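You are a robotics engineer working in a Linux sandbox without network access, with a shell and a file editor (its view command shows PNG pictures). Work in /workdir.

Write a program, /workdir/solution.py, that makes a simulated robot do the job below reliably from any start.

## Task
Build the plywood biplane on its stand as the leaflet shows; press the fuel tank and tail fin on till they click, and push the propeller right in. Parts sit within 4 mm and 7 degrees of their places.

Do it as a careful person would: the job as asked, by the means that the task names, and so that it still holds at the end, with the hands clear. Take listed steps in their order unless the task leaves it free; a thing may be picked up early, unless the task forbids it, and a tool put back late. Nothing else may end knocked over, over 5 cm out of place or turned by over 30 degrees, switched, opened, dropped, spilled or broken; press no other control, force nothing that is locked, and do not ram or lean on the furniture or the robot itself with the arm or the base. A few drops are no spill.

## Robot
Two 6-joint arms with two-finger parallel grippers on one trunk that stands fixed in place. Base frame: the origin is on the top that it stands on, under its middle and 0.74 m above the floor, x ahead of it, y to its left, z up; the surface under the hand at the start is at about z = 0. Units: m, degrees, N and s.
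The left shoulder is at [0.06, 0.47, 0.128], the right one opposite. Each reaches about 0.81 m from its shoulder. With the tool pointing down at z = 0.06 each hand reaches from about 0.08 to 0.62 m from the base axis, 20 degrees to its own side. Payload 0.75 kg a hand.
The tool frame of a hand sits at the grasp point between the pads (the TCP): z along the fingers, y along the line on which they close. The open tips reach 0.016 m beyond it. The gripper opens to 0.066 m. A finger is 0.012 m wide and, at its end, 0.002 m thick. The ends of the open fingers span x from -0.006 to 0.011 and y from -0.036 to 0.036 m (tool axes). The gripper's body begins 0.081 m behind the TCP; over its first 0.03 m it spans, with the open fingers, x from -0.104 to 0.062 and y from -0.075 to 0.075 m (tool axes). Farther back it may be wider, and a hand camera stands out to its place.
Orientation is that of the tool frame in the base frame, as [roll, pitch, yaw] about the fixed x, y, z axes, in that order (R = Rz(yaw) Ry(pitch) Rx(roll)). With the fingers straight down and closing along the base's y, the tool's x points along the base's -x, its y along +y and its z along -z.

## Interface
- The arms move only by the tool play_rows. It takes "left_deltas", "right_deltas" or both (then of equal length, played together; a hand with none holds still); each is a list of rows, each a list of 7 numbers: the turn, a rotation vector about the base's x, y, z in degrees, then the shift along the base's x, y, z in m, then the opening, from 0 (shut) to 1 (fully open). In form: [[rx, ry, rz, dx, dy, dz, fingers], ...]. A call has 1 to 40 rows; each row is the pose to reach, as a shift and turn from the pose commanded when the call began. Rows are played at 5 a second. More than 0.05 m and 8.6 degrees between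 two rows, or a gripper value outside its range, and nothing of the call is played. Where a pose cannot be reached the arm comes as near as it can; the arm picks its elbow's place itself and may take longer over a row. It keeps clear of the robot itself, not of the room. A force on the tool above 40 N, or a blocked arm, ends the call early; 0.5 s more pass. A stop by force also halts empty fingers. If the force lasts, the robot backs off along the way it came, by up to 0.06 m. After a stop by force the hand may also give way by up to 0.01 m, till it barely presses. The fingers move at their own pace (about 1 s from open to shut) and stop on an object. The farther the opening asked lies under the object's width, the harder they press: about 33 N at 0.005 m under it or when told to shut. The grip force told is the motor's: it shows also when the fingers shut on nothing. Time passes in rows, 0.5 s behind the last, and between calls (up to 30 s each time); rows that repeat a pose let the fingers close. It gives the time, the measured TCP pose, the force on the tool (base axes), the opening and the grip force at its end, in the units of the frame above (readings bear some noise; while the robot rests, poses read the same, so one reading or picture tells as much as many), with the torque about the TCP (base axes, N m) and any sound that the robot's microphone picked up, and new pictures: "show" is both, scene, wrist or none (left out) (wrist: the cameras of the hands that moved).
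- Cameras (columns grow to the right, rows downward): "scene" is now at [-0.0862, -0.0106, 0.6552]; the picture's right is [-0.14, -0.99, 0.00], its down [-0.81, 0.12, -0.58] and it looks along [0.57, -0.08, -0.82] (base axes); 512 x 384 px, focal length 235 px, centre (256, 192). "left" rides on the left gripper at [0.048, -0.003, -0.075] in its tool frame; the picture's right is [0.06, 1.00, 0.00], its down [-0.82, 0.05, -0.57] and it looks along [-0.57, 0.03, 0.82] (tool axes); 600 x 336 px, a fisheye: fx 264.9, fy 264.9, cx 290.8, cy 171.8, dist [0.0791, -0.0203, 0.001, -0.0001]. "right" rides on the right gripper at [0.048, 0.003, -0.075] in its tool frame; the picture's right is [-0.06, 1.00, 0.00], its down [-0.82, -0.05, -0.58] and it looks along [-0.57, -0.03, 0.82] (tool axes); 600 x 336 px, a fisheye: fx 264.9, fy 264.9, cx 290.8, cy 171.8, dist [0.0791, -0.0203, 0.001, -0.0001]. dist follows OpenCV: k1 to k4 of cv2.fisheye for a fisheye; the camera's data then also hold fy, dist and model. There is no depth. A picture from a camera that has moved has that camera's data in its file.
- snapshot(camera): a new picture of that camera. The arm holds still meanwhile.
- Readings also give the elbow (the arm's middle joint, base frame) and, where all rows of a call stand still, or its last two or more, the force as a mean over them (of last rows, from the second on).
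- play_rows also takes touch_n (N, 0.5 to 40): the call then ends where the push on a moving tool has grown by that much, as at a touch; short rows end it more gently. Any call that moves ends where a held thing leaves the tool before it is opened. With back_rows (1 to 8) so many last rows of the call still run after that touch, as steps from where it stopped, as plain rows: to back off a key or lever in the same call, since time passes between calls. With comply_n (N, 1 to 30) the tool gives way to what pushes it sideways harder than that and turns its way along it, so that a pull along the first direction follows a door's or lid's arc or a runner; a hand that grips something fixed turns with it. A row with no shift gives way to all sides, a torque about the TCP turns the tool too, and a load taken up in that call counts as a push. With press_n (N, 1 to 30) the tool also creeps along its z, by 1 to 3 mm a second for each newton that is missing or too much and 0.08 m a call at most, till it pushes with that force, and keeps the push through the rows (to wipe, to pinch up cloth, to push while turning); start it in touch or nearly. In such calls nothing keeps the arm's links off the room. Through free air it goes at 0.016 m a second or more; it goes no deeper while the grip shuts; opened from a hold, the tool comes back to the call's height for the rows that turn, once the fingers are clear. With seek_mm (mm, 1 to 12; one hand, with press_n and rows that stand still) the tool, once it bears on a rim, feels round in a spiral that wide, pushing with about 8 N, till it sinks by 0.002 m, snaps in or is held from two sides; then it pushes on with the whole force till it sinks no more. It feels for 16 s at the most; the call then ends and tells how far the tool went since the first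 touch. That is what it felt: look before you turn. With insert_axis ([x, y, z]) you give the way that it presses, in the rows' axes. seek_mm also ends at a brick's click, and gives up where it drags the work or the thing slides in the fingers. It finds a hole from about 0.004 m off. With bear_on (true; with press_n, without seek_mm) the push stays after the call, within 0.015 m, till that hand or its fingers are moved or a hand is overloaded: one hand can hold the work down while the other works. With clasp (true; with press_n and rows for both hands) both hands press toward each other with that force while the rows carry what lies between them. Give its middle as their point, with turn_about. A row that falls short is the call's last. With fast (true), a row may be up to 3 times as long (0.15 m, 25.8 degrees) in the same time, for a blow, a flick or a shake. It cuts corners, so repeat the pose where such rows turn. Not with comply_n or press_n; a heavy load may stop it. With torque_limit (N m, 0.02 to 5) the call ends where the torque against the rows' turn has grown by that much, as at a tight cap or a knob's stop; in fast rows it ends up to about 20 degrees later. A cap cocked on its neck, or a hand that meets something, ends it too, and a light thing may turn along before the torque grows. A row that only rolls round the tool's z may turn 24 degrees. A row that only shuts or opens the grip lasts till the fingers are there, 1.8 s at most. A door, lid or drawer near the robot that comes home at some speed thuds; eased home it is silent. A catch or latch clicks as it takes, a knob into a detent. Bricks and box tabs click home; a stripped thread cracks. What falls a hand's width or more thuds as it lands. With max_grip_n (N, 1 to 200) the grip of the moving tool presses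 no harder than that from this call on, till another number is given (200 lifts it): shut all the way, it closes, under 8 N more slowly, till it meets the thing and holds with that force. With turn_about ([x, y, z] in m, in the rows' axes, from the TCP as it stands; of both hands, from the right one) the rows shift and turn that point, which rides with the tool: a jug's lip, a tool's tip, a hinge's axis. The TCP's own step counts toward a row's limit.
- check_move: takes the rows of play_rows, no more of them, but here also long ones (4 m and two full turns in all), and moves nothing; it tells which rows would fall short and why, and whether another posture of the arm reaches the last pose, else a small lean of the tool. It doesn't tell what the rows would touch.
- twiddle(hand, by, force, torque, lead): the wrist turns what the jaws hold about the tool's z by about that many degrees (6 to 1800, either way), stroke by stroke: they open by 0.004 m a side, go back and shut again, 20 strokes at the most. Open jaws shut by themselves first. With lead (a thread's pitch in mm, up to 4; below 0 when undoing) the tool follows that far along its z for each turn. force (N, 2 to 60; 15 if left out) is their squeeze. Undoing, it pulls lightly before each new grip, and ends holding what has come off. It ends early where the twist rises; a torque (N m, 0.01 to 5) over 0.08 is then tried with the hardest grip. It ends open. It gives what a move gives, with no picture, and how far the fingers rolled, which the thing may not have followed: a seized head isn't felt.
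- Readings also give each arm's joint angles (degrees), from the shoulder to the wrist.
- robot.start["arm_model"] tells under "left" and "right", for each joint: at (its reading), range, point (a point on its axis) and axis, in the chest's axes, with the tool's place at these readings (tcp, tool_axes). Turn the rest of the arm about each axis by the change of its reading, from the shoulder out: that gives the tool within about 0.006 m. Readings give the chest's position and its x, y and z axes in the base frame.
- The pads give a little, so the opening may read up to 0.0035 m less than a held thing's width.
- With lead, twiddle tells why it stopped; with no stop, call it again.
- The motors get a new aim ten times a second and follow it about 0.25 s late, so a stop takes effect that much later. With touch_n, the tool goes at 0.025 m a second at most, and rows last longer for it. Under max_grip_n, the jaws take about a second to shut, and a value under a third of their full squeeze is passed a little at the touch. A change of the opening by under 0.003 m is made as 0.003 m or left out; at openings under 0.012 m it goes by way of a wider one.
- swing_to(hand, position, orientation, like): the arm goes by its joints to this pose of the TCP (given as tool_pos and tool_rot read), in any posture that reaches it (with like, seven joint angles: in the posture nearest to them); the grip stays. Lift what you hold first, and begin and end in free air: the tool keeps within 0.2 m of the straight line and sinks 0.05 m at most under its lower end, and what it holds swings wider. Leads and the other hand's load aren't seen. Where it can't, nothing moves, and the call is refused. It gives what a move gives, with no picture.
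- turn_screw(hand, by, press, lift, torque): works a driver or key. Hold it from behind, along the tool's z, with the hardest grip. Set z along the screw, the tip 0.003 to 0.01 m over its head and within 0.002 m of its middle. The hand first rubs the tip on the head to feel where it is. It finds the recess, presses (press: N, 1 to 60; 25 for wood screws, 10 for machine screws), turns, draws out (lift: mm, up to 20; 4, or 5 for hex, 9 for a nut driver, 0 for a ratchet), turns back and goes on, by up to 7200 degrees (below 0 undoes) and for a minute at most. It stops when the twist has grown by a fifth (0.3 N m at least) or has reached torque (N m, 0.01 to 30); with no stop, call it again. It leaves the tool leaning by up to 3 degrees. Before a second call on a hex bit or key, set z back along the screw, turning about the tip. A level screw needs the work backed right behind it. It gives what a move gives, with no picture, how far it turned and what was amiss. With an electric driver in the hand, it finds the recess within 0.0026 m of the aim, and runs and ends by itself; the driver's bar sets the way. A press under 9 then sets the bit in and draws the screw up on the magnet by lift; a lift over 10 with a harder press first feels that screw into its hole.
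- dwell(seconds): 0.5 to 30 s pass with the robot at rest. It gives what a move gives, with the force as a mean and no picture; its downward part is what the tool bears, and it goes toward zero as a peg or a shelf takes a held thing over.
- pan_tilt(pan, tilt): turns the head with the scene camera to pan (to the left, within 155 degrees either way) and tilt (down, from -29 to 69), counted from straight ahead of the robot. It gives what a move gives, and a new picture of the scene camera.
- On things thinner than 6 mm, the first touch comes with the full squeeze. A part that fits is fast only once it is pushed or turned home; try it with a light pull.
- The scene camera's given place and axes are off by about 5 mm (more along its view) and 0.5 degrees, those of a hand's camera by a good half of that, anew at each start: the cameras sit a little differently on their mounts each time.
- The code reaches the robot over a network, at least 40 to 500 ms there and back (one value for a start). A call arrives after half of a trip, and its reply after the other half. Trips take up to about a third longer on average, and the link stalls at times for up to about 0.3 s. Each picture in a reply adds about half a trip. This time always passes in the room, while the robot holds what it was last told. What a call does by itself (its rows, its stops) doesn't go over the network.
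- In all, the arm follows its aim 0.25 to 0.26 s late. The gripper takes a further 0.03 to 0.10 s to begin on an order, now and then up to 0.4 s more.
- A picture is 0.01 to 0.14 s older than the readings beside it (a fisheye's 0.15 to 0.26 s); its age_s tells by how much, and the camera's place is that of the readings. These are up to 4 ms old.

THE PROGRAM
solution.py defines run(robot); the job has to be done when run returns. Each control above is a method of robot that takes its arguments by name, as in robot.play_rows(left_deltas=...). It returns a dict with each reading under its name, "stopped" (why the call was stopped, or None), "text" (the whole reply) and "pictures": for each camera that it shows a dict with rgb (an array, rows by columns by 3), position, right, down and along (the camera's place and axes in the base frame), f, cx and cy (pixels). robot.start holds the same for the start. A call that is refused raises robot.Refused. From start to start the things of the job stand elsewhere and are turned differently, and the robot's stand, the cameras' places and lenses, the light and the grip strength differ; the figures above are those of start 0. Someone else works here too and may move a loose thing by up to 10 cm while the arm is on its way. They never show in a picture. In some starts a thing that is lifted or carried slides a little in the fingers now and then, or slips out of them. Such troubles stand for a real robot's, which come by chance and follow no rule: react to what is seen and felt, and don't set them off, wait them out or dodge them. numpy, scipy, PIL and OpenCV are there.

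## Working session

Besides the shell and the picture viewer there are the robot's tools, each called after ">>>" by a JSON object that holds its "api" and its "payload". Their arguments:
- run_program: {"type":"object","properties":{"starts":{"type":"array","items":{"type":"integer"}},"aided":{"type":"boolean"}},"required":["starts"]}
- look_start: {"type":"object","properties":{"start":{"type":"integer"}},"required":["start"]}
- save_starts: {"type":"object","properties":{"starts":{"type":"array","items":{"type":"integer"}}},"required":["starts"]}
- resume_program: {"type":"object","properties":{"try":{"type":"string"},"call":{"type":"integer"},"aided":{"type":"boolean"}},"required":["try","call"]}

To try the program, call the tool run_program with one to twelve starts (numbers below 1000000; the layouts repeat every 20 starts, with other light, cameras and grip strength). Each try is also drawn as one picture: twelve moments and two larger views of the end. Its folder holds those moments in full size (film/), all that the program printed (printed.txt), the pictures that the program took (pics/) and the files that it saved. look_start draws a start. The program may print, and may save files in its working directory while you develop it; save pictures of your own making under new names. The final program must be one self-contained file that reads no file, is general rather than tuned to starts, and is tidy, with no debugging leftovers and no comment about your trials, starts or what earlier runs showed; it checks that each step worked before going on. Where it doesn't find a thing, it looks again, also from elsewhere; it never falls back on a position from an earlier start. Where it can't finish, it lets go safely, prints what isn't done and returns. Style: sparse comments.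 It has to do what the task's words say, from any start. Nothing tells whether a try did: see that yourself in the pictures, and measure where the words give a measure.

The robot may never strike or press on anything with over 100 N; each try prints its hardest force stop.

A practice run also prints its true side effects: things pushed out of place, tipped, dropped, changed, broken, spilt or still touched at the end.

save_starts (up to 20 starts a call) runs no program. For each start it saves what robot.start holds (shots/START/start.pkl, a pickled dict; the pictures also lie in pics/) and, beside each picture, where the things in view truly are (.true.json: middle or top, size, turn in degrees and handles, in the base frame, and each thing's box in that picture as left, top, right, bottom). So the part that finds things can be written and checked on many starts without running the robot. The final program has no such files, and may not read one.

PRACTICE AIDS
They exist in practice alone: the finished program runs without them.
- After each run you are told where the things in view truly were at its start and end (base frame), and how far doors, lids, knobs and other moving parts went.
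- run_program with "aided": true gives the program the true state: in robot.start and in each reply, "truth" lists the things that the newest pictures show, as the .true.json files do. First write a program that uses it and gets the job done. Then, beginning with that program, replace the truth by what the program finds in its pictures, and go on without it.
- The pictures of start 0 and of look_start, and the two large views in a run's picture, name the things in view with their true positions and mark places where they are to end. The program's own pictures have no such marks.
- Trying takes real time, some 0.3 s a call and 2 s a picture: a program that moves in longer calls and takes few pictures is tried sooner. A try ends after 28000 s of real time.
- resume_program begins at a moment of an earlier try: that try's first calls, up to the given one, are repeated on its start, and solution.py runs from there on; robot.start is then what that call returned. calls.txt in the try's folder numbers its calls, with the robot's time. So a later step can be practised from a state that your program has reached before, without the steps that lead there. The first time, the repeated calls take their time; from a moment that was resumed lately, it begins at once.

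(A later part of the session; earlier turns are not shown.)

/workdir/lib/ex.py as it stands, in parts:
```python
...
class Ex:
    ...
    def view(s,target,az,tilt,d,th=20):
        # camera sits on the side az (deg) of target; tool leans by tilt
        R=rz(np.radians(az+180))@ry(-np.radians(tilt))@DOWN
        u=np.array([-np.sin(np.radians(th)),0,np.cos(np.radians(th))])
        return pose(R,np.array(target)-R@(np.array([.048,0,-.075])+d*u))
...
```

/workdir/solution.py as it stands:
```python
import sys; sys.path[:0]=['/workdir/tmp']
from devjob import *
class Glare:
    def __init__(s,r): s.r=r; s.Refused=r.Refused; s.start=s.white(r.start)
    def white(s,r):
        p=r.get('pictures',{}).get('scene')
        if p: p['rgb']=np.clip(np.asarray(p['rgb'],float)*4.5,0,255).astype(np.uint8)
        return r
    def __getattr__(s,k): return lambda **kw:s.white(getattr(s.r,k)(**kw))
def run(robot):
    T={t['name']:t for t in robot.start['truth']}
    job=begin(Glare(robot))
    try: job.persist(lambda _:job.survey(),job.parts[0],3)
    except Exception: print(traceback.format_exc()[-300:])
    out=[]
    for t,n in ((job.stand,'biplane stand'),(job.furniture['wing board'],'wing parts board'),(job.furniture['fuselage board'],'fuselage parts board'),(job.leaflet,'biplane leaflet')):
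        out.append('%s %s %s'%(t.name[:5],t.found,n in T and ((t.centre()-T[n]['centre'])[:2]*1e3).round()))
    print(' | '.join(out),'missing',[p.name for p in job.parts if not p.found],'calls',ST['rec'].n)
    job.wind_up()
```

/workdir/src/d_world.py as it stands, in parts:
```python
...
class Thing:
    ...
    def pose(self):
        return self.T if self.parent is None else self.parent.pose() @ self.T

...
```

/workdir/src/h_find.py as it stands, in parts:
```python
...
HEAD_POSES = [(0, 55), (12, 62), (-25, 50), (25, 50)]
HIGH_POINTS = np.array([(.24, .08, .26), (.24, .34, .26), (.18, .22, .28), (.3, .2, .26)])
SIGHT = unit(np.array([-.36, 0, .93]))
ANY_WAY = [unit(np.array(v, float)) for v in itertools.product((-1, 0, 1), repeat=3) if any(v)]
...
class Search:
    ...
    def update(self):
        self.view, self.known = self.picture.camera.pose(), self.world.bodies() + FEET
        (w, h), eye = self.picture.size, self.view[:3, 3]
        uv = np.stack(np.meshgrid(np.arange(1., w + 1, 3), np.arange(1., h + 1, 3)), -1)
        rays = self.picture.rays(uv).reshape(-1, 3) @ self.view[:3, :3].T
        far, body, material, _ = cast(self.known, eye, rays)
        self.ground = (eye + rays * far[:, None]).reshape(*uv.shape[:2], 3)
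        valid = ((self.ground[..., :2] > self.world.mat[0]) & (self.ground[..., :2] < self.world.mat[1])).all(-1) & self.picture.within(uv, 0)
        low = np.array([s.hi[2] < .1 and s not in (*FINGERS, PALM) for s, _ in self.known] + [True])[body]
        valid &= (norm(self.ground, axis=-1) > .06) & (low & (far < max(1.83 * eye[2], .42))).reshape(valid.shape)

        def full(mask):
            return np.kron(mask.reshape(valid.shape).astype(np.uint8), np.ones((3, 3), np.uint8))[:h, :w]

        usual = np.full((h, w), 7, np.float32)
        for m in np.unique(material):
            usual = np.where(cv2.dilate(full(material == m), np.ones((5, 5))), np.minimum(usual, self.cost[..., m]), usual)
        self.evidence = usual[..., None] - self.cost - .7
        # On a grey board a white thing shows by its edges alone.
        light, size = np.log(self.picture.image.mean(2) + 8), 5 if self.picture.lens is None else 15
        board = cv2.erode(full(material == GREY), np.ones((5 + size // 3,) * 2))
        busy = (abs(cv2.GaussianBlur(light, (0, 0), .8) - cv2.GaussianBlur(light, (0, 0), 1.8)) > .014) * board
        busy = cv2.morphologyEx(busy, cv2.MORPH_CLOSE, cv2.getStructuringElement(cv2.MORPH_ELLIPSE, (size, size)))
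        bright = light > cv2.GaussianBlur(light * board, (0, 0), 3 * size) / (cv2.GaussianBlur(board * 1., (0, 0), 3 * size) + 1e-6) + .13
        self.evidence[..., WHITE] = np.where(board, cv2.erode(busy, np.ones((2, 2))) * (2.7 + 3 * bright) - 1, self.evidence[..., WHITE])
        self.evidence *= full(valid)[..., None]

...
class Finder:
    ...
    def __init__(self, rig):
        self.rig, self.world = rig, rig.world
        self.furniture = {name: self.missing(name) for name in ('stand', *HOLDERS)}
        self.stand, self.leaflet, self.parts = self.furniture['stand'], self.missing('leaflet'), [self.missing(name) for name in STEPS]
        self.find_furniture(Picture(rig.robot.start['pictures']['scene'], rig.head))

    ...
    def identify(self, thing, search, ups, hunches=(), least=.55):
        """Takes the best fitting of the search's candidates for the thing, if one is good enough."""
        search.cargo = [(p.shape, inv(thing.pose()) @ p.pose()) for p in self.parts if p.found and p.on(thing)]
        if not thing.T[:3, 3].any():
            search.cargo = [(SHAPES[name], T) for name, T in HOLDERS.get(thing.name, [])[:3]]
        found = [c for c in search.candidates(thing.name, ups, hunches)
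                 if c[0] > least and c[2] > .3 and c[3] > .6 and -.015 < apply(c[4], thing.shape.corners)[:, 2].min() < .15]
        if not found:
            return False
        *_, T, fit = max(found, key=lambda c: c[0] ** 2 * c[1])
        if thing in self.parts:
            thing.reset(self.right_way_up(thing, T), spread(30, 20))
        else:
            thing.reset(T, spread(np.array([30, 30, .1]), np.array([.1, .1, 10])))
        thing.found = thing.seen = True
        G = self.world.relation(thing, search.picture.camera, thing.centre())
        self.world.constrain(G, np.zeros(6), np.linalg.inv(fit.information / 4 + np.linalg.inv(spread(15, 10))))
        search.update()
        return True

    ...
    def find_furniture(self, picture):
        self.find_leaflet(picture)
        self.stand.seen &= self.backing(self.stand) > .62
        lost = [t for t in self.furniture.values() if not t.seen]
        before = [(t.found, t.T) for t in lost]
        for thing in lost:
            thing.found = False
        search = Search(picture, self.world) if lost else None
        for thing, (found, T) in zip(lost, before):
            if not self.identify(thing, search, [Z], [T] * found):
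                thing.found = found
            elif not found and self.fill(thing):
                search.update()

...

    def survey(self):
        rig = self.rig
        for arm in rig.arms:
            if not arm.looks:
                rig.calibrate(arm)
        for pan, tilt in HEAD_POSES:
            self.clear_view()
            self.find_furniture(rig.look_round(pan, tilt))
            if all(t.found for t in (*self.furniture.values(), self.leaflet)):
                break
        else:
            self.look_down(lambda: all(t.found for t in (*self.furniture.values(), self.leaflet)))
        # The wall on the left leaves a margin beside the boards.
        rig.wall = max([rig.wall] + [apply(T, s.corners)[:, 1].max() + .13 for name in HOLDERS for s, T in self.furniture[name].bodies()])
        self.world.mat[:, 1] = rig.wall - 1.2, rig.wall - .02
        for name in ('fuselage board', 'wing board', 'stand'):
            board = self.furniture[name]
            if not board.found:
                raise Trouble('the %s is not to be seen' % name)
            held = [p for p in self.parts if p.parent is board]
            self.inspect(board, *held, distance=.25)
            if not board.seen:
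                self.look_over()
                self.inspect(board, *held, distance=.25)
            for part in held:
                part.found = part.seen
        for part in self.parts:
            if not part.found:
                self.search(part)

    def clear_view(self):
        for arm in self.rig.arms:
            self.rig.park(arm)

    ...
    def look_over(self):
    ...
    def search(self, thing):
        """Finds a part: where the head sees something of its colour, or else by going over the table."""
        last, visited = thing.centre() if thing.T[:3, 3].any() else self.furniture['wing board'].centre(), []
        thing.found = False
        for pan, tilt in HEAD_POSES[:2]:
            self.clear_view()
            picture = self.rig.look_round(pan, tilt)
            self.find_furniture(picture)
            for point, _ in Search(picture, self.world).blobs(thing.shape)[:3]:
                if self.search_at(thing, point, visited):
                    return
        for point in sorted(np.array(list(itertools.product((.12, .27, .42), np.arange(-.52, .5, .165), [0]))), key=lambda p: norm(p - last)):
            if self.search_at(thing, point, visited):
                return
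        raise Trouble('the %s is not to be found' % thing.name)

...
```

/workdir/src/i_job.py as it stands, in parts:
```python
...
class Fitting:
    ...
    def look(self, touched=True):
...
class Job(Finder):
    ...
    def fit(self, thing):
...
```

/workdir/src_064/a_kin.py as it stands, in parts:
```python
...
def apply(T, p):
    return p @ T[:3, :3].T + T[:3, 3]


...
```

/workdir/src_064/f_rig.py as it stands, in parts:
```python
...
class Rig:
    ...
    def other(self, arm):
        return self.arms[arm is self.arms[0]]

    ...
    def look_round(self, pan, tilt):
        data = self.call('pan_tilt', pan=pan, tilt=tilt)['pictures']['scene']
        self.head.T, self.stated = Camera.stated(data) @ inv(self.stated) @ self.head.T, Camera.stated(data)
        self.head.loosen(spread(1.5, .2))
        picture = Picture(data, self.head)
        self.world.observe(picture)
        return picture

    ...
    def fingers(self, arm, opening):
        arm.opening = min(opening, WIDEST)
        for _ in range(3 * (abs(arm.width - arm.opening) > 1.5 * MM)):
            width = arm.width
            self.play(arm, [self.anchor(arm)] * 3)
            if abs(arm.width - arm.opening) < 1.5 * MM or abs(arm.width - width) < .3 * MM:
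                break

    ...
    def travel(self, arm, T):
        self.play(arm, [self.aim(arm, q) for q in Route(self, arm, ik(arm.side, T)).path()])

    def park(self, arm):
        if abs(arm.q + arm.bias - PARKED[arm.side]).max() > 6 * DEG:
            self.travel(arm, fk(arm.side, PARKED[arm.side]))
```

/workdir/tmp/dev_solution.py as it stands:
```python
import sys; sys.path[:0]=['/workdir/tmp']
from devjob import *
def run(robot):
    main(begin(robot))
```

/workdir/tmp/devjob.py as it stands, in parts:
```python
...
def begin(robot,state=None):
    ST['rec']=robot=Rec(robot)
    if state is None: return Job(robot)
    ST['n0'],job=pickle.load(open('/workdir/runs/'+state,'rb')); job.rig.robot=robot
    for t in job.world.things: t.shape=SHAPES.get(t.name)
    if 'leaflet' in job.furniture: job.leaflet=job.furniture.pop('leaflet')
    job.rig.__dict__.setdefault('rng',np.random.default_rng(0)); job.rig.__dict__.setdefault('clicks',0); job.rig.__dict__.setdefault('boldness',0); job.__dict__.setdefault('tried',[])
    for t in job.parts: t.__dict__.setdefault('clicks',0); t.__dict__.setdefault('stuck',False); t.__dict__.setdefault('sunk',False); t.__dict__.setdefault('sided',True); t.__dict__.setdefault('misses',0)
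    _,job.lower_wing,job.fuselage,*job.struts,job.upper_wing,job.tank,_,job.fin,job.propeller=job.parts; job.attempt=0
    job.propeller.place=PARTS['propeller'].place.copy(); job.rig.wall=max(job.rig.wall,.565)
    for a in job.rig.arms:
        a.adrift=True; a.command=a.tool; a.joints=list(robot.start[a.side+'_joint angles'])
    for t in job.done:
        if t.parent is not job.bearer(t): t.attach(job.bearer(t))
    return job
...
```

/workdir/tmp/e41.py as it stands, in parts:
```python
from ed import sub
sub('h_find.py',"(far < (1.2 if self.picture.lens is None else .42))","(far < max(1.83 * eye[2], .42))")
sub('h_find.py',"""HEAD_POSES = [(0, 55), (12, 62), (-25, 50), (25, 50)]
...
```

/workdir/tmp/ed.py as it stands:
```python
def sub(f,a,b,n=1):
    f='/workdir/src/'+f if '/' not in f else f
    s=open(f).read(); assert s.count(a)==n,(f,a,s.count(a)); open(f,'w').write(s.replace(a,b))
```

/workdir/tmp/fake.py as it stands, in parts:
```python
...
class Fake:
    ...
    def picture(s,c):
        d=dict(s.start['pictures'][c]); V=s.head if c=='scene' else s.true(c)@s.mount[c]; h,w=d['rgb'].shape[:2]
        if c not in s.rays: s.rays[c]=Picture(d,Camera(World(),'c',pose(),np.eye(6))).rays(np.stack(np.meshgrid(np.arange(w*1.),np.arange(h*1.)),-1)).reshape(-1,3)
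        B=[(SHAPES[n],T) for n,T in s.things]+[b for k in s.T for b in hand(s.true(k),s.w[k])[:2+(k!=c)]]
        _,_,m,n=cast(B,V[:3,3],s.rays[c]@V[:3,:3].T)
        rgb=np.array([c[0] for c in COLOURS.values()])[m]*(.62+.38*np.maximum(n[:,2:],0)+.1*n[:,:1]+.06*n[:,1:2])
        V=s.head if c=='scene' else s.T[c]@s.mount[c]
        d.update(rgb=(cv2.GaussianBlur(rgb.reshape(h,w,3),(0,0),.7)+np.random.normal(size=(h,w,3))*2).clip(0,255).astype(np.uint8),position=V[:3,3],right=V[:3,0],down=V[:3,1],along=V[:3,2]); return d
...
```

```bash
cd /workdir; for r in 415 0 4; do echo == $r; head -60 runs/065_start$r/log.txt | cut -c1-170 | grep -v leaflet | head -40; done
```

```text
== 415
0 0  identify stand False [ 0.  0. 42.] [0. 0. 1.] z [0. 0. 1.]
0 0  identify wing board False [ 0.  0. 12.] [0. 0. 1.] z [0. 0. 1.]
0 0  identify fuselage board False [ 0.  0. 25.] [0. 0. 1.] z [0. 0. 1.]
6 0   look left:0.91/161
12 0   look right:0.91/144
15 24   look 
15 24  identify stand False [ 0.  0. 42.] [0. 0. 1.] z [0. 0. 1.]
15 24  identify wing board False [ 0.  0. 12.] [0. 0. 1.] z [0. 0. 1.]
15 24  identify fuselage board False [ 0.  0. 25.] [0. 0. 1.] z [0. 0. 1.]
16 28   look 
16 28  identify stand False [ 0.  0. 42.] [0. 0. 1.] z [0. 0. 1.]
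16 28  identify wing board False [ 0.  0. 12.] [0. 0. 1.] z [0. 0. 1.]
16 28  identify fuselage board False [ 0.  0. 25.] [0. 0. 1.] z [0. 0. 1.]
17 32   look 
17 32  identify stand False [ 0.  0. 42.] [0. 0. 1.] z [0. 0. 1.]
17 32  identify wing board False [ 0.  0. 12.] [0. 0. 1.] z [0. 0. 1.]
17 32  identify fuselage board False [ 0.  0. 25.] [0. 0. 1.] z [0. 0. 1.]
18 37   look 
18 37  identify stand False [ 0.  0. 42.] [0. 0. 1.] z [0. 0. 1.]
18 37  identify wing board False [ 0.  0. 12.] [0. 0. 1.] z [0. 0. 1.]
18 37  identify fuselage board False [ 0.  0. 25.] [0. 0. 1.] z [0. 0. 1.]
20 0   look left:0.87/161
20 0  identify stand True [278. -33.  42.] [ 0. -0.  1.] z [0. 0. 1.]
20 0  identify wing board True [255. 238.   9.] [ 0.01 -0.01  1.  ] z [0. 0. 1.]
20 0  identify fuselage board True [ 359. -294.   25.] [ 0. -0.  1.] z [-0.  0.  1.]
23 0   look right:0.85/144 stand:0.99/48 *fusel:0.46/124 *under:0.20/167 *fusel:0.14/155 *strut:0.18/95 *strut:0.08/64 *prope:0.12/45
26 0   look left:0.95/161 stand:0.95/49 *wing :0.97/89 *lower:0.74/226 *upper:0.71/180 *tailp:0.82/96
29 0   look right:0.77/143 *stand:0.94/217 wing :1.00/38 fusel:0.74/44 upper:0.98/40
29 0  > search undercarriage
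31 81   look stand:0.00/49 wing :0.00/48 fusel:0.00/52 lower:0.00/33 upper:0.00/40
31 81  identify stand False [281. -30.  42.] [ 0. -0.  1.] z [0. 0. 1.]
31 81  identify wing board False [268. 242.   9.] [ 0.01 -0.    1.  ] z [0. 0. 1.]
31 81  identify fuselage board False [ 347. -292.   25.] [0. 0. 1.] z [-0. -0.  1.]
33 0   look stand:0.91/125 wing :0.94/104 fusel:0.79/40 lower:0.84/174 upper:0.78/109 tailp:0.75/107
33 0  identify undercarriage False [ 274. -328.   40.] [-0.  0.  1.] z [ 0. -0.  1.]
33 0  identify undercarriage False [ 274. -328.   40.] [-0.  0.  1.] z [ 0. -0.  1.]
36 0   look 
36 0  identify undercarriage False [ 274. -328.   40.] [-0.  0.  1.] z [ 0. -0.  1.]
36 0  identify undercarriage True [ 224. -408.    9.] [ 0.22 -0.96 -0.15] z [ 0.4  0.9 -0.1]
38 0   look fusel:0.24/113 *under:0.19/223
== 0
0 0  identify stand False [ 0.  0. 42.] [0. 0. 1.] z [0. 0. 1.]
0 0  identify wing board False [ 0.  0. 12.] [0. 0. 1.] z [0. 0. 1.]
0 0  identify fuselage board False [ 0.  0. 25.] [0. 0. 1.] z [0. 0. 1.]
6 0   look left:0.88/151
12 0   look right:0.93/163
15 20   look 
15 20  identify stand False [ 0.  0. 42.] [0. 0. 1.] z [0. 0. 1.]
15 20  identify wing board False [ 0.  0. 12.] [0. 0. 1.] z [0. 0. 1.]
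15 20  identify fuselage board False [ 0.  0. 25.] [0. 0. 1.] z [0. 0. 1.]
16 24   look 
16 24  identify stand False [ 0.  0. 42.] [0. 0. 1.] z [0. 0. 1.]
16 24  identify wing board False [ 0.  0. 12.] [0. 0. 1.] z [0. 0. 1.]
16 24  identify fuselage board False [ 0.  0. 25.] [0. 0. 1.] z [0. 0. 1.]
17 29   look 
17 29  identify stand False [ 0.  0. 42.] [0. 0. 1.] z [0. 0. 1.]
17 29  identify wing board False [ 0.  0. 12.] [0. 0. 1.] z [0. 0. 1.]
17 29  identify fuselage board False [ 0.  0. 25.] [0. 0. 1.] z [0. 0. 1.]
18 34   look 
18 34  identify stand False [ 0.  0. 42.] [0. 0. 1.] z [0. 0. 1.]
18 34  identify wing board False [ 0.  0. 12.] [0. 0. 1.] z [0. 0. 1.]
18 34  identify fuselage board False [ 0.  0. 25.] [0. 0. 1.] z [0. 0. 1.]
20 0   look left:0.84/152
20 0  identify stand True [252. -15.  42.] [-0. -0.  1.] z [-0. -0.  1.]
20 0  identify wing board True [293. 257.  13.] [-0.  0.  1.] z [-0.  0.  1.]
20 0  identify fuselage board True [ 359. -346.   25.] [ 0. -0.  1.] z [-0.  0.  1.]
23 0   look right:0.96/162 *fusel:0.51/51 *under:0.03/180 *fusel:0.02/100 *strut:0.03/80 *strut:0.01/47 *prope:0.01/51
26 0   look left:0.95/152 stand:0.90/123 *wing :0.98/94 fusel:0.69/20 *lower:0.82/186 *upper:0.72/153 *tailp:0.72/100
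29 0   look right:0.92/163 *stand:0.67/222 wing :0.23/68 lower:0.64/45 upper:0.61/65
29 0  > search undercarriage
31 77   look stand:0.30/56 wing :0.44/46 fusel:0.12/50 lower:0.65/40 upper:0.33/43
31 77  identify stand False [265.  -4.  42.] [-0.01 -0.    1.  ] z [-0.  0.  1.]
31 77  identify wing board False [286. 266.  13.] [0.   0.01 1.  ] z [-0.  0.  1.]
31 77  identify fuselage board False [ 406. -330.   25.] [ 0. -0.  1.] z [-0.  0.  1.]
33 0   look 
33 0  identify undercarriage False [ 339. -377.   39.] [ 0. -0.  1.] z [-0.  0.  1.]
33 0  identify undercarriage False [ 339. -377.   39.] [ 0. -0.  1.] z [-0.  0.  1.]
36 0   look stand:0.87/113 wing :0.97/108 lower:0.80/141 upper:0.47/125 tailp:0.76/87
36 0  identify undercarriage False [ 339. -374.   39.] [ 0. -0.  1.] z [-0.  0.  1.]
36 0  identify undercarriage False [ 339. -374.   39.] [ 0. -0.  1.] z [-0.  0.  1.]
39 0   look 
== 4
0 0  identify stand False [ 0.  0. 42.] [0. 0. 1.] z [0. 0. 1.]
0 0  identify wing board False [ 0.  0. 12.] [0. 0. 1.] z [0. 0. 1.]
0 0  identify fuselage board False [ 0.  0. 25.] [0. 0. 1.] z [0. 0. 1.]
6 0   look left:0.76/151
12 0   look right:0.79/159
15 23   look 
15 23  identify stand False [ 0.  0. 42.] [0. 0. 1.] z [0. 0. 1.]
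15 23  identify wing board False [ 0.  0. 12.] [0. 0. 1.] z [0. 0. 1.]
15 23  identify fuselage board False [ 0.  0. 25.] [0. 0. 1.] z [0. 0. 1.]
16 28   look 
16 28  identify stand False [ 0.  0. 42.] [0. 0. 1.] z [0. 0. 1.]
16 28  identify wing board False [ 0.  0. 12.] [0. 0. 1.] z [0. 0. 1.]
16 28  identify fuselage board False [ 0.  0. 25.] [0. 0. 1.] z [0. 0. 1.]
17 33   look 
17 33  identify stand False [ 0.  0. 42.] [0. 0. 1.] z [0. 0. 1.]
17 33  identify wing board False [ 0.  0. 12.] [0. 0. 1.] z [0. 0. 1.]
17 33  identify fuselage board False [ 0.  0. 25.] [0. 0. 1.] z [0. 0. 1.]
18 39   look 
18 39  identify stand False [ 0.  0. 42.] [0. 0. 1.] z [0. 0. 1.]
18 39  identify wing board False [ 0.  0. 12.] [0. 0. 1.] z [0. 0. 1.]
18 39  identify fuselage board False [ 0.  0. 25.] [0. 0. 1.] z [0. 0. 1.]
20 0   look left:0.80/151
20 0  identify stand True [259. -56.  42.] [-0.  0.  1.] z [-0. -0.  1.]
20 0  identify wing board True [303. 179.  14.] [0.   0.01 1.  ] z [-0.  0.  1.]
20 0  identify fuselage board True [ 382. -321.   25.] [-0. -0.  1.] z [-0.  0.  1.]
23 0   look right:0.87/159 stand:0.92/20 *fusel:0.45/99 *under:0.09/179 *fusel:0.04/178 *strut:0.08/91 *strut:0.09/50 *prope:0.03/51
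23 0  > look_over
25 64   look stand:0.20/61 wing :0.49/53 fusel:0.37/74 lower:0.83/61 fusel:0.12/42 upper:0.36/46
25 64  identify stand False [255. -57.  42.] [-0.  0.  1.] z [-0. -0.  1.]
25 64  identify wing board True [296. 180.  14.] [0.   0.01 1.  ] z [-0.  0.  1.]
25 64  identify fuselage board False [ 373. -324.   25.] [ 0. -0.  1.] z [-0.  0.  1.]
26 71   look stand:0.18/65 wing :0.39/55 fusel:0.28/68 under:0.11/61 lower:0.81/59 fusel:0.07/56 upper:0.36/67
26 71  identify stand False [255. -57.  42.] [-0.  0.  1.] z [-0. -0.  1.]
26 71  identify wing board False [299. 180.  14.] [0.   0.01 1.  ] z [-0.  0.  1.]
26 71  identify fuselage board False [ 370. -325.   25.] [ 0. -0.  1.] z [-0.  0.  1.]
27 78   look stand:0.21/65 wing :0.85/95 fusel:0.27/63 lower:0.84/92 fusel:0.18/39 upper:0.39/90 tailp:0.91/41
27 78  identify stand False [254. -56.  42.] [-0.  0.  1.] z [-0. -0.  1.]
27 78  identify fuselage board False [ 366. -325.   25.] [ 0. -0.  1.] z [-0.  0.  1.]
28 84   look stand:0.25/69 wing :0.42/56 fusel:0.22/76 under:0.16/52 lower:0.88/58 fusel:0.08/89 upper:0.39/64
28 84  identify stand False [255. -56.  42.] [-0.  0.  1.] z [-0. -0.  1.]
```

```bash
cd /workdir/tmp; cat > e42.py <<'E'
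from ed import sub
sub('h_find.py',"(far < max(1.83 * eye[2], .42))","(far < max(1.83 * eye[2], NEAR))")
sub('h_find.py',"""HIGH_POINTS = np.array([(.24, .08, .26), (.24, .34, .26), (.18, .22, .28), (.3, .2, .26)])
""","""HIGH_POINTS, NEAR = np.array([(.24, .34, .26), (.24, .08, .26), (.18, .22, .26), (.3, .2, .26)]), .42
""")
sub('h_find.py',"""        self.rig, self.world = rig, rig.world
""","""        self.rig, self.world, self.head_poses = rig, rig.world, HEAD_POSES
""")
sub('h_find.py',"""c[3] > .6 and -.015 < apply(c[4], thing.shape.corners)[:, 2].min() < .15]
""","""c[3] > .6 and -.015 < apply(c[4], thing.shape.corners)[:, 2].min() < .15
                 and (search.picture.lens is None or norm(c[4][:3, 3] - search.view[:3, 3]) < NEAR)]
""")
sub('h_find.py',"""            if not self.identify(thing, search, [Z], [T] * found):""","""            if not self.identify(thing, search, [Z], [T] * found, .55 if picture.lens is None else .75):""")
sub('h_find.py',"""        for pan, tilt in HEAD_POSES:
            self.clear_view()
            self.find_furniture(rig.look_round(pan, tilt))
            if all(t.found for t in (*self.furniture.values(), self.leaflet)):
                break
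        else:
            self.look_down(lambda: all(t.found for t in (*self.furniture.values(), self.leaflet)))
""","""        for picture in self.overviews(HIGH_POINTS):
            self.find_furniture(picture)
            if all(t.found for t in (*self.furniture.values(), self.leaflet)):
                break
""")
sub('h_find.py',"""        self.clear_view()
        for pan, tilt in HEAD_POSES:
            self.find_furniture(self.rig.look_round(pan, tilt))
            if all(t.seen for t in self.furniture.values()):
                break
        if not any(t.seen for t in self.furniture.values()):
            self.look_down(lambda: False, 2)

    def look_down(self, enough, count=len(HIGH_POINTS)):
        \"\"\"Where the head makes out too little, the hands look at the table from high up.\"\"\"
        for point, arm in itertools.product(HIGH_POINTS[:count], self.rig.arms):
            if not arm.held and not enough():
                self.rig.travel(arm, pose(DOWN, point * [1, np.sign(SHOULDER[arm.side][1]), 1]))
                self.find_furniture(self.rig.look(arm))
                self.rig.park(arm)

""","""        for picture in self.overviews([] if self.head_poses else HIGH_POINTS[:2]):
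            self.find_furniture(picture)
            if all(t.seen for t in self.furniture.values()):
                break

""")
sub('h_find.py',"""    def survey(self):
""","""    def overviews(self, points):
        \"\"\"Pictures of the table from the head, unless that has made nothing out, and then from the free hands high up.\"\"\"
        rig = self.rig
        self.clear_view()
        for pan, tilt in self.head_poses:
            yield rig.look_round(pan, tilt)
        if not any(t.found for t in self.furniture.values()):
            self.head_poses = []
        for point, arm in itertools.product(points, [arm for arm in rig.arms if not arm.held]):
            rig.park(rig.other(arm))
            rig.travel(arm, pose(DOWN, point * [1, np.sign(SHOULDER[arm.side][1]), 1]))
            rig.fingers(arm, WIDEST)
            yield rig.look(arm)

    def survey(self):
""")
sub('h_find.py',"""        for pan, tilt in HEAD_POSES[:2]:""","""        for pan, tilt in self.head_poses[:2]:""")
sub('h_find.py',"""            if not board.seen:
                self.look_over()
""","""            if not board.seen or board.fit.support < .55:
                self.look_over()
""")
E
python3 e42.py; cd ..; sed -i "s/job.rig.__dict__.setdefault('rng'/job.__dict__.setdefault('head_poses',HEAD_POSES); job.rig.__dict__.setdefault('rng'/" tmp/devjob.py
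# how good are the first close looks at boards in ordinary runs?
for d in runs/06[34]_*; do awk '/saved 0/{exit} {print}' $d/log.txt | grep -oE '\*(stand|wing |fusel):[0-9.]+/[0-9]+' | head -3 | tr '\n' ' '; echo; done
```

```text
*fusel:0.97/195 *fusel:0.11/178 *wing :1.00/101 
*fusel:0.97/140 *fusel:0.94/193 *wing :1.00/90 
*fusel:1.00/141 *fusel:0.06/194 *wing :0.98/99 
*fusel:0.96/150 *fusel:0.14/173 *wing :1.00/81 
*fusel:0.99/223 *fusel:0.94/188 *wing :0.97/88 
*fusel:0.99/143 *fusel:0.92/212 *wing :1.00/86 
*fusel:0.96/130 *fusel:0.93/192 *wing :1.00/89 
*fusel:1.00/138 *fusel:0.11/200 *wing :0.98/86 
*fusel:0.96/222 *fusel:0.91/181 *wing :1.00/108 
*fusel:0.97/196 *fusel:0.08/184 *wing :0.97/90 
*fusel:0.98/214 *fusel:0.12/161 *wing :0.99/111 
*fusel:0.97/176 *fusel:0.97/183 *wing :1.00/82 
*fusel:1.00/143 *fusel:0.06/196 *wing :0.98/98 
*fusel:0.98/156 *fusel:0.96/192 *wing :0.97/87 
*fusel:0.98/219 *fusel:0.13/164 *wing :0.99/112 
*fusel:1.00/173 *fusel:0.10/201 *wing :0.97/100 
*fusel:0.99/139 *fusel:0.94/195 *wing :1.00/92 

*fusel:0.94/128 *fusel:0.96/190 *wing :0.99/87 
*fusel:1.00/136 *fusel:0.94/198 *wing :1.00/82 
*fusel:1.00/141 *fusel:0.07/196 *wing :1.00/99 
*fusel:0.99/140 *fusel:0.07/204 *wing :0.96/113 
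*fusel:1.00/153 *fusel:0.05/191 *wing :0.97/107 
*fusel:0.98/147 *fusel:0.95/193 *wing :0.98/108 
```

>>> {"api": "run_program", "payload": {"starts": [415,0,4,18], "aided": true}}

```text
start 415: the program ran to its end; ended at 142 s after 49 calls; force stops 0; side effects: none; picture: runs/066_start415/film.png
truly, at the start (base frame, m): biplane stand middle [0.286, -0.029, 0.041], turned -94.0 degrees; undercarriage middle [0.248, -0.239, 0.04], turned -98.0 degrees; lower wing middle [0.264, 0.243, 0.028], turned -85.0 degrees; fuselage middle [0.34, -0.304, 0.051], turned 172.0 degrees; wing strut middle [0.239, -0.321, 0.036], turned -98.0 degrees; wing strut middle [0.233, -0.358, 0.036], turned -98.0 degrees; upper wing middle [0.336, 0.249, 0.028], turned -85.0 degrees; tailplane middle [0.186, 0.307, 0.028], turned -85.0 degrees; propeller middle [0.244, -0.397, 0.043], turned -8.0 degrees; fuel tank middle [0.159, 0.171, 0.018], turned 98.0 degrees; tail fin middle [0.261, 0.086, 0.006], turned -31.0 degrees; fuselage parts board middle [0.286, -0.311, 0.025], turned -98.0 degrees; wing parts board middle [0.269, 0.243, 0.013], turned -85.0 degrees; biplane leaflet middle [0.539, 0.001, 0.133], turned -96.0 degrees
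truly, at the end (base frame, m): biplane stand middle [0.286, -0.029, 0.041], turned -94.0 degrees; undercarriage middle [0.248, -0.239, 0.04], turned -98.0 degrees; lower wing middle [0.264, 0.243, 0.028], turned -85.0 degrees; fuselage middle [0.34, -0.304, 0.051], turned 172.0 degrees; wing strut middle [0.239, -0.321, 0.036], turned -98.0 degrees; wing strut middle [0.233, -0.358, 0.036], turned -98.0 degrees; upper wing middle [0.336, 0.249, 0.028], turned -85.0 degrees; tailplane middle [0.186, 0.307, 0.028], turned -85.0 degrees; propeller middle [0.244, -0.397, 0.043], turned -8.0 degrees; fuel tank middle [0.159, 0.171, 0.018], turned 98.0 degrees; tail fin middle [0.261, 0.086, 0.006], turned -31.0 degrees; fuselage parts board middle [0.286, -0.311, 0.025], turned -98.0 degrees; wing parts board middle [0.269, 0.243, 0.013], turned -85.0 degrees; biplane leaflet middle [0.539, 0.001, 0.133], turned -96.0 degrees
stand True [-2.  2.] | wing  True [-3.  2.] | fusel True [-1.  2.] | leafl True [-1.  4.] missing [] calls 48

start 0: the program ran to its end; ended at 175 s after 63 calls; force stops 0; side effects: none; picture: runs/066_start0/film.png
truly, at the start (base frame, m): biplane stand middle [0.252, -0.013, 0.041], turned 118.0 degrees; undercarriage middle [0.281, -0.161, 0.036], turned 176.0 degrees; lower wing middle [0.276, 0.263, 0.028], turned -91.0 degrees; fuselage middle [0.289, -0.547, 0.035], turned -94.0 degrees; wing strut middle [0.246, -0.377, 0.036], turned -93.0 degrees; wing strut middle [0.244, -0.415, 0.036], turned -93.0 degrees; upper wing middle [0.349, 0.262, 0.028], turned -91.0 degrees; tailplane middle [0.206, 0.336, 0.028], turned -91.0 degrees; propeller middle [0.258, -0.452, 0.043], turned -3.0 degrees; fuel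 tank middle [0.135, 0.202, 0.007], turned 89.0 degrees; tail fin middle [0.203, 0.177, 0.038], turned -1.0 degrees; wing parts board middle [0.281, 0.263, 0.013], turned -91.0 degrees; biplane leaflet middle [0.534, -0.045, 0.133], turned -93.0 degrees; fuselage parts board middle [0.293, -0.363, 0.025], turned -93.0 degrees
truly, at the end (base frame, m): biplane stand middle [0.252, -0.013, 0.041], turned 118.0 degrees; undercarriage middle [0.281, -0.161, 0.036], turned 176.0 degrees; lower wing middle [0.276, 0.263, 0.028], turned -91.0 degrees; fuselage middle [0.289, -0.547, 0.035], turned -94.0 degrees; wing strut middle [0.246, -0.377, 0.036], turned -93.0 degrees; wing strut middle [0.244, -0.415, 0.036], turned -93.0 degrees; upper wing middle [0.349, 0.262, 0.028], turned -91.0 degrees; tailplane middle [0.206, 0.336, 0.028], turned -91.0 degrees; propeller middle [0.258, -0.452, 0.043], turned -3.0 degrees; fuel tank middle [0.135, 0.202, 0.007], turned 89.0 degrees; tail fin middle [0.203, 0.177, 0.038], turned -1.0 degrees; fuselage parts board middle [0.293, -0.363, 0.025], turned -93.0 degrees; wing parts board middle [0.281, 0.263, 0.013], turned -91.0 degrees; biplane leaflet middle [0.534, -0.045, 0.133], turned -93.0 degrees
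stand True [-3.  1.] | wing  True [-4. -0.] | fusel True [-2.  1.] | leafl True [5. 3.] missing [] calls 62

start 4: the program ran to its end; ended at 132 s after 52 calls; force stops 0; side effects: none; picture: runs/066_start4/film.png
truly, at the start (base frame, m): biplane stand middle [0.248, -0.054, 0.041], turned -91.0 degrees; undercarriage middle [0.252, -0.292, 0.04], turned -86.0 degrees; lower wing middle [0.291, 0.18, 0.028], turned -86.0 degrees; fuselage middle [0.251, -0.171, 0.035], turned -72.0 degrees; wing strut middle [0.26, -0.374, 0.036], turned -86.0 degrees; wing strut middle [0.262, -0.412, 0.036], turned -86.0 degrees; upper wing middle [0.364, 0.185, 0.028], turned -86.0 degrees; tailplane middle [0.216, 0.248, 0.028], turned -86.0 degrees; propeller middle [0.281, -0.447, 0.043], turned 4.0 degrees; fuel tank middle [0.222, 0.154, 0.023], turned 4.0 degrees; tail fin middle [0.127, 0.126, 0.006], turned -52.0 degrees; biplane leaflet middle [0.568, -0.005, 0.133], turned -89.0 degrees; wing parts board middle [0.296, 0.18, 0.013], turned -86.0 degrees; fuselage parts board middle [0.304, -0.355, 0.025], turned -86.0 degrees
truly, at the end (base frame, m): biplane stand middle [0.248, -0.054, 0.041], turned -91.0 degrees; undercarriage middle [0.252, -0.292, 0.04], turned -86.0 degrees; lower wing middle [0.291, 0.18, 0.028], turned -86.0 degrees; fuselage middle [0.251, -0.171, 0.035], turned -72.0 degrees; wing strut middle [0.26, -0.374, 0.036], turned -86.0 degrees; wing strut middle [0.262, -0.412, 0.036], turned -86.0 degrees; upper wing middle [0.364, 0.185, 0.028], turned -86.0 degrees; tailplane middle [0.216, 0.248, 0.028], turned -86.0 degrees; propeller middle [0.281, -0.447, 0.043], turned 4.0 degrees; fuel tank middle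 [0.222, 0.154, 0.023], turned 4.0 degrees; tail fin middle [0.127, 0.126, 0.006], turned -52.0 degrees; fuselage parts board middle [0.304, -0.355, 0.025], turned -86.0 degrees; wing parts board middle [0.296, 0.18, 0.013], turned -86.0 degrees; biplane leaflet middle [0.568, -0.005, 0.133], turned -89.0 degrees
stand True [-1.  1.] | wing  True [-1.  1.] | fusel True [0. 2.] | leafl True [-1. -1.] missing [] calls 51

start 18: the program ran to its end; ended at 245 s after 87 calls; force stops 0; side effects: none; picture: runs/066_start18/film.png
truly, at the start (base frame, m): biplane stand middle [0.297, 0.077, 0.041], turned -100.0 degrees; undercarriage middle [0.363, -0.335, 0.036], turned 172.0 degrees; lower wing middle [0.334, 0.433, 0.028], turned -79.0 degrees; fuselage middle [0.446, 0.17, 0.035], turned 3.0 degrees; wing strut middle [0.304, -0.181, 0.036], turned -92.0 degrees; wing strut middle [0.303, -0.219, 0.036], turned -92.0 degrees; upper wing middle [0.406, 0.447, 0.028], turned -79.0 degrees; tailplane middle [0.251, 0.491, 0.028], turned -79.0 degrees; propeller middle [0.318, -0.256, 0.043], turned -2.0 degrees; fuel tank middle [0.292, 0.261, 0.007], turned 53.0 degrees; tail fin middle [0.253, 0.191, 0.006], turned -174.0 degrees; fuselage parts board middle [0.351, -0.167, 0.025], turned -92.0 degrees; wing parts board middle [0.339, 0.434, 0.013], turned -79.0 degrees; biplane leaflet middle [0.604, 0.146, 0.133], turned -93.0 degrees
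truly, at the end (base frame, m): biplane stand middle [0.297, 0.077, 0.041], turned -100.0 degrees; undercarriage middle [0.363, -0.335, 0.036], turned 172.0 degrees; lower wing middle [0.334, 0.433, 0.028], turned -79.0 degrees; fuselage middle [0.446, 0.17, 0.035], turned 3.0 degrees; wing strut middle [0.304, -0.181, 0.036], turned -92.0 degrees; wing strut middle [0.303, -0.219, 0.036], turned -92.0 degrees; upper wing middle [0.406, 0.447, 0.028], turned -79.0 degrees; tailplane middle [0.251, 0.491, 0.028], turned -79.0 degrees; propeller middle [0.318, -0.256, 0.043], turned -2.0 degrees; fuel tank middle [0.292, 0.261, 0.007], turned 53.0 degrees; tail fin middle [0.253, 0.191, 0.006], turned -174.0 degrees; wing parts board middle [0.339, 0.434, 0.013], turned -79.0 degrees; fuselage parts board middle [0.351, -0.167, 0.025], turned -92.0 degrees; biplane leaflet middle [0.604, 0.146, 0.133], turned -93.0 degrees
stand True [ 2. -2.] | wing  True [ 3. -2.] | fusel True [ 2. -1.] | leafl True [-0. -9.] missing [] calls 86
```

```bash
cd /workdir; export OMP_NUM_THREADS=1; cp tmp/dev_solution.py solution.py; rm -f runs/063_*/state_*.pkl runs/06[56]_*/calls.pkl; df -h . | tail -1; mkdir -p /tmp/fk; cd /tmp/fk; timeout 500 python3 /workdir/tmp/fake.py 7 2>&1 | tail -5
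```

```text
/dev/vda        252G   38G   44G  47% /
done 10
```

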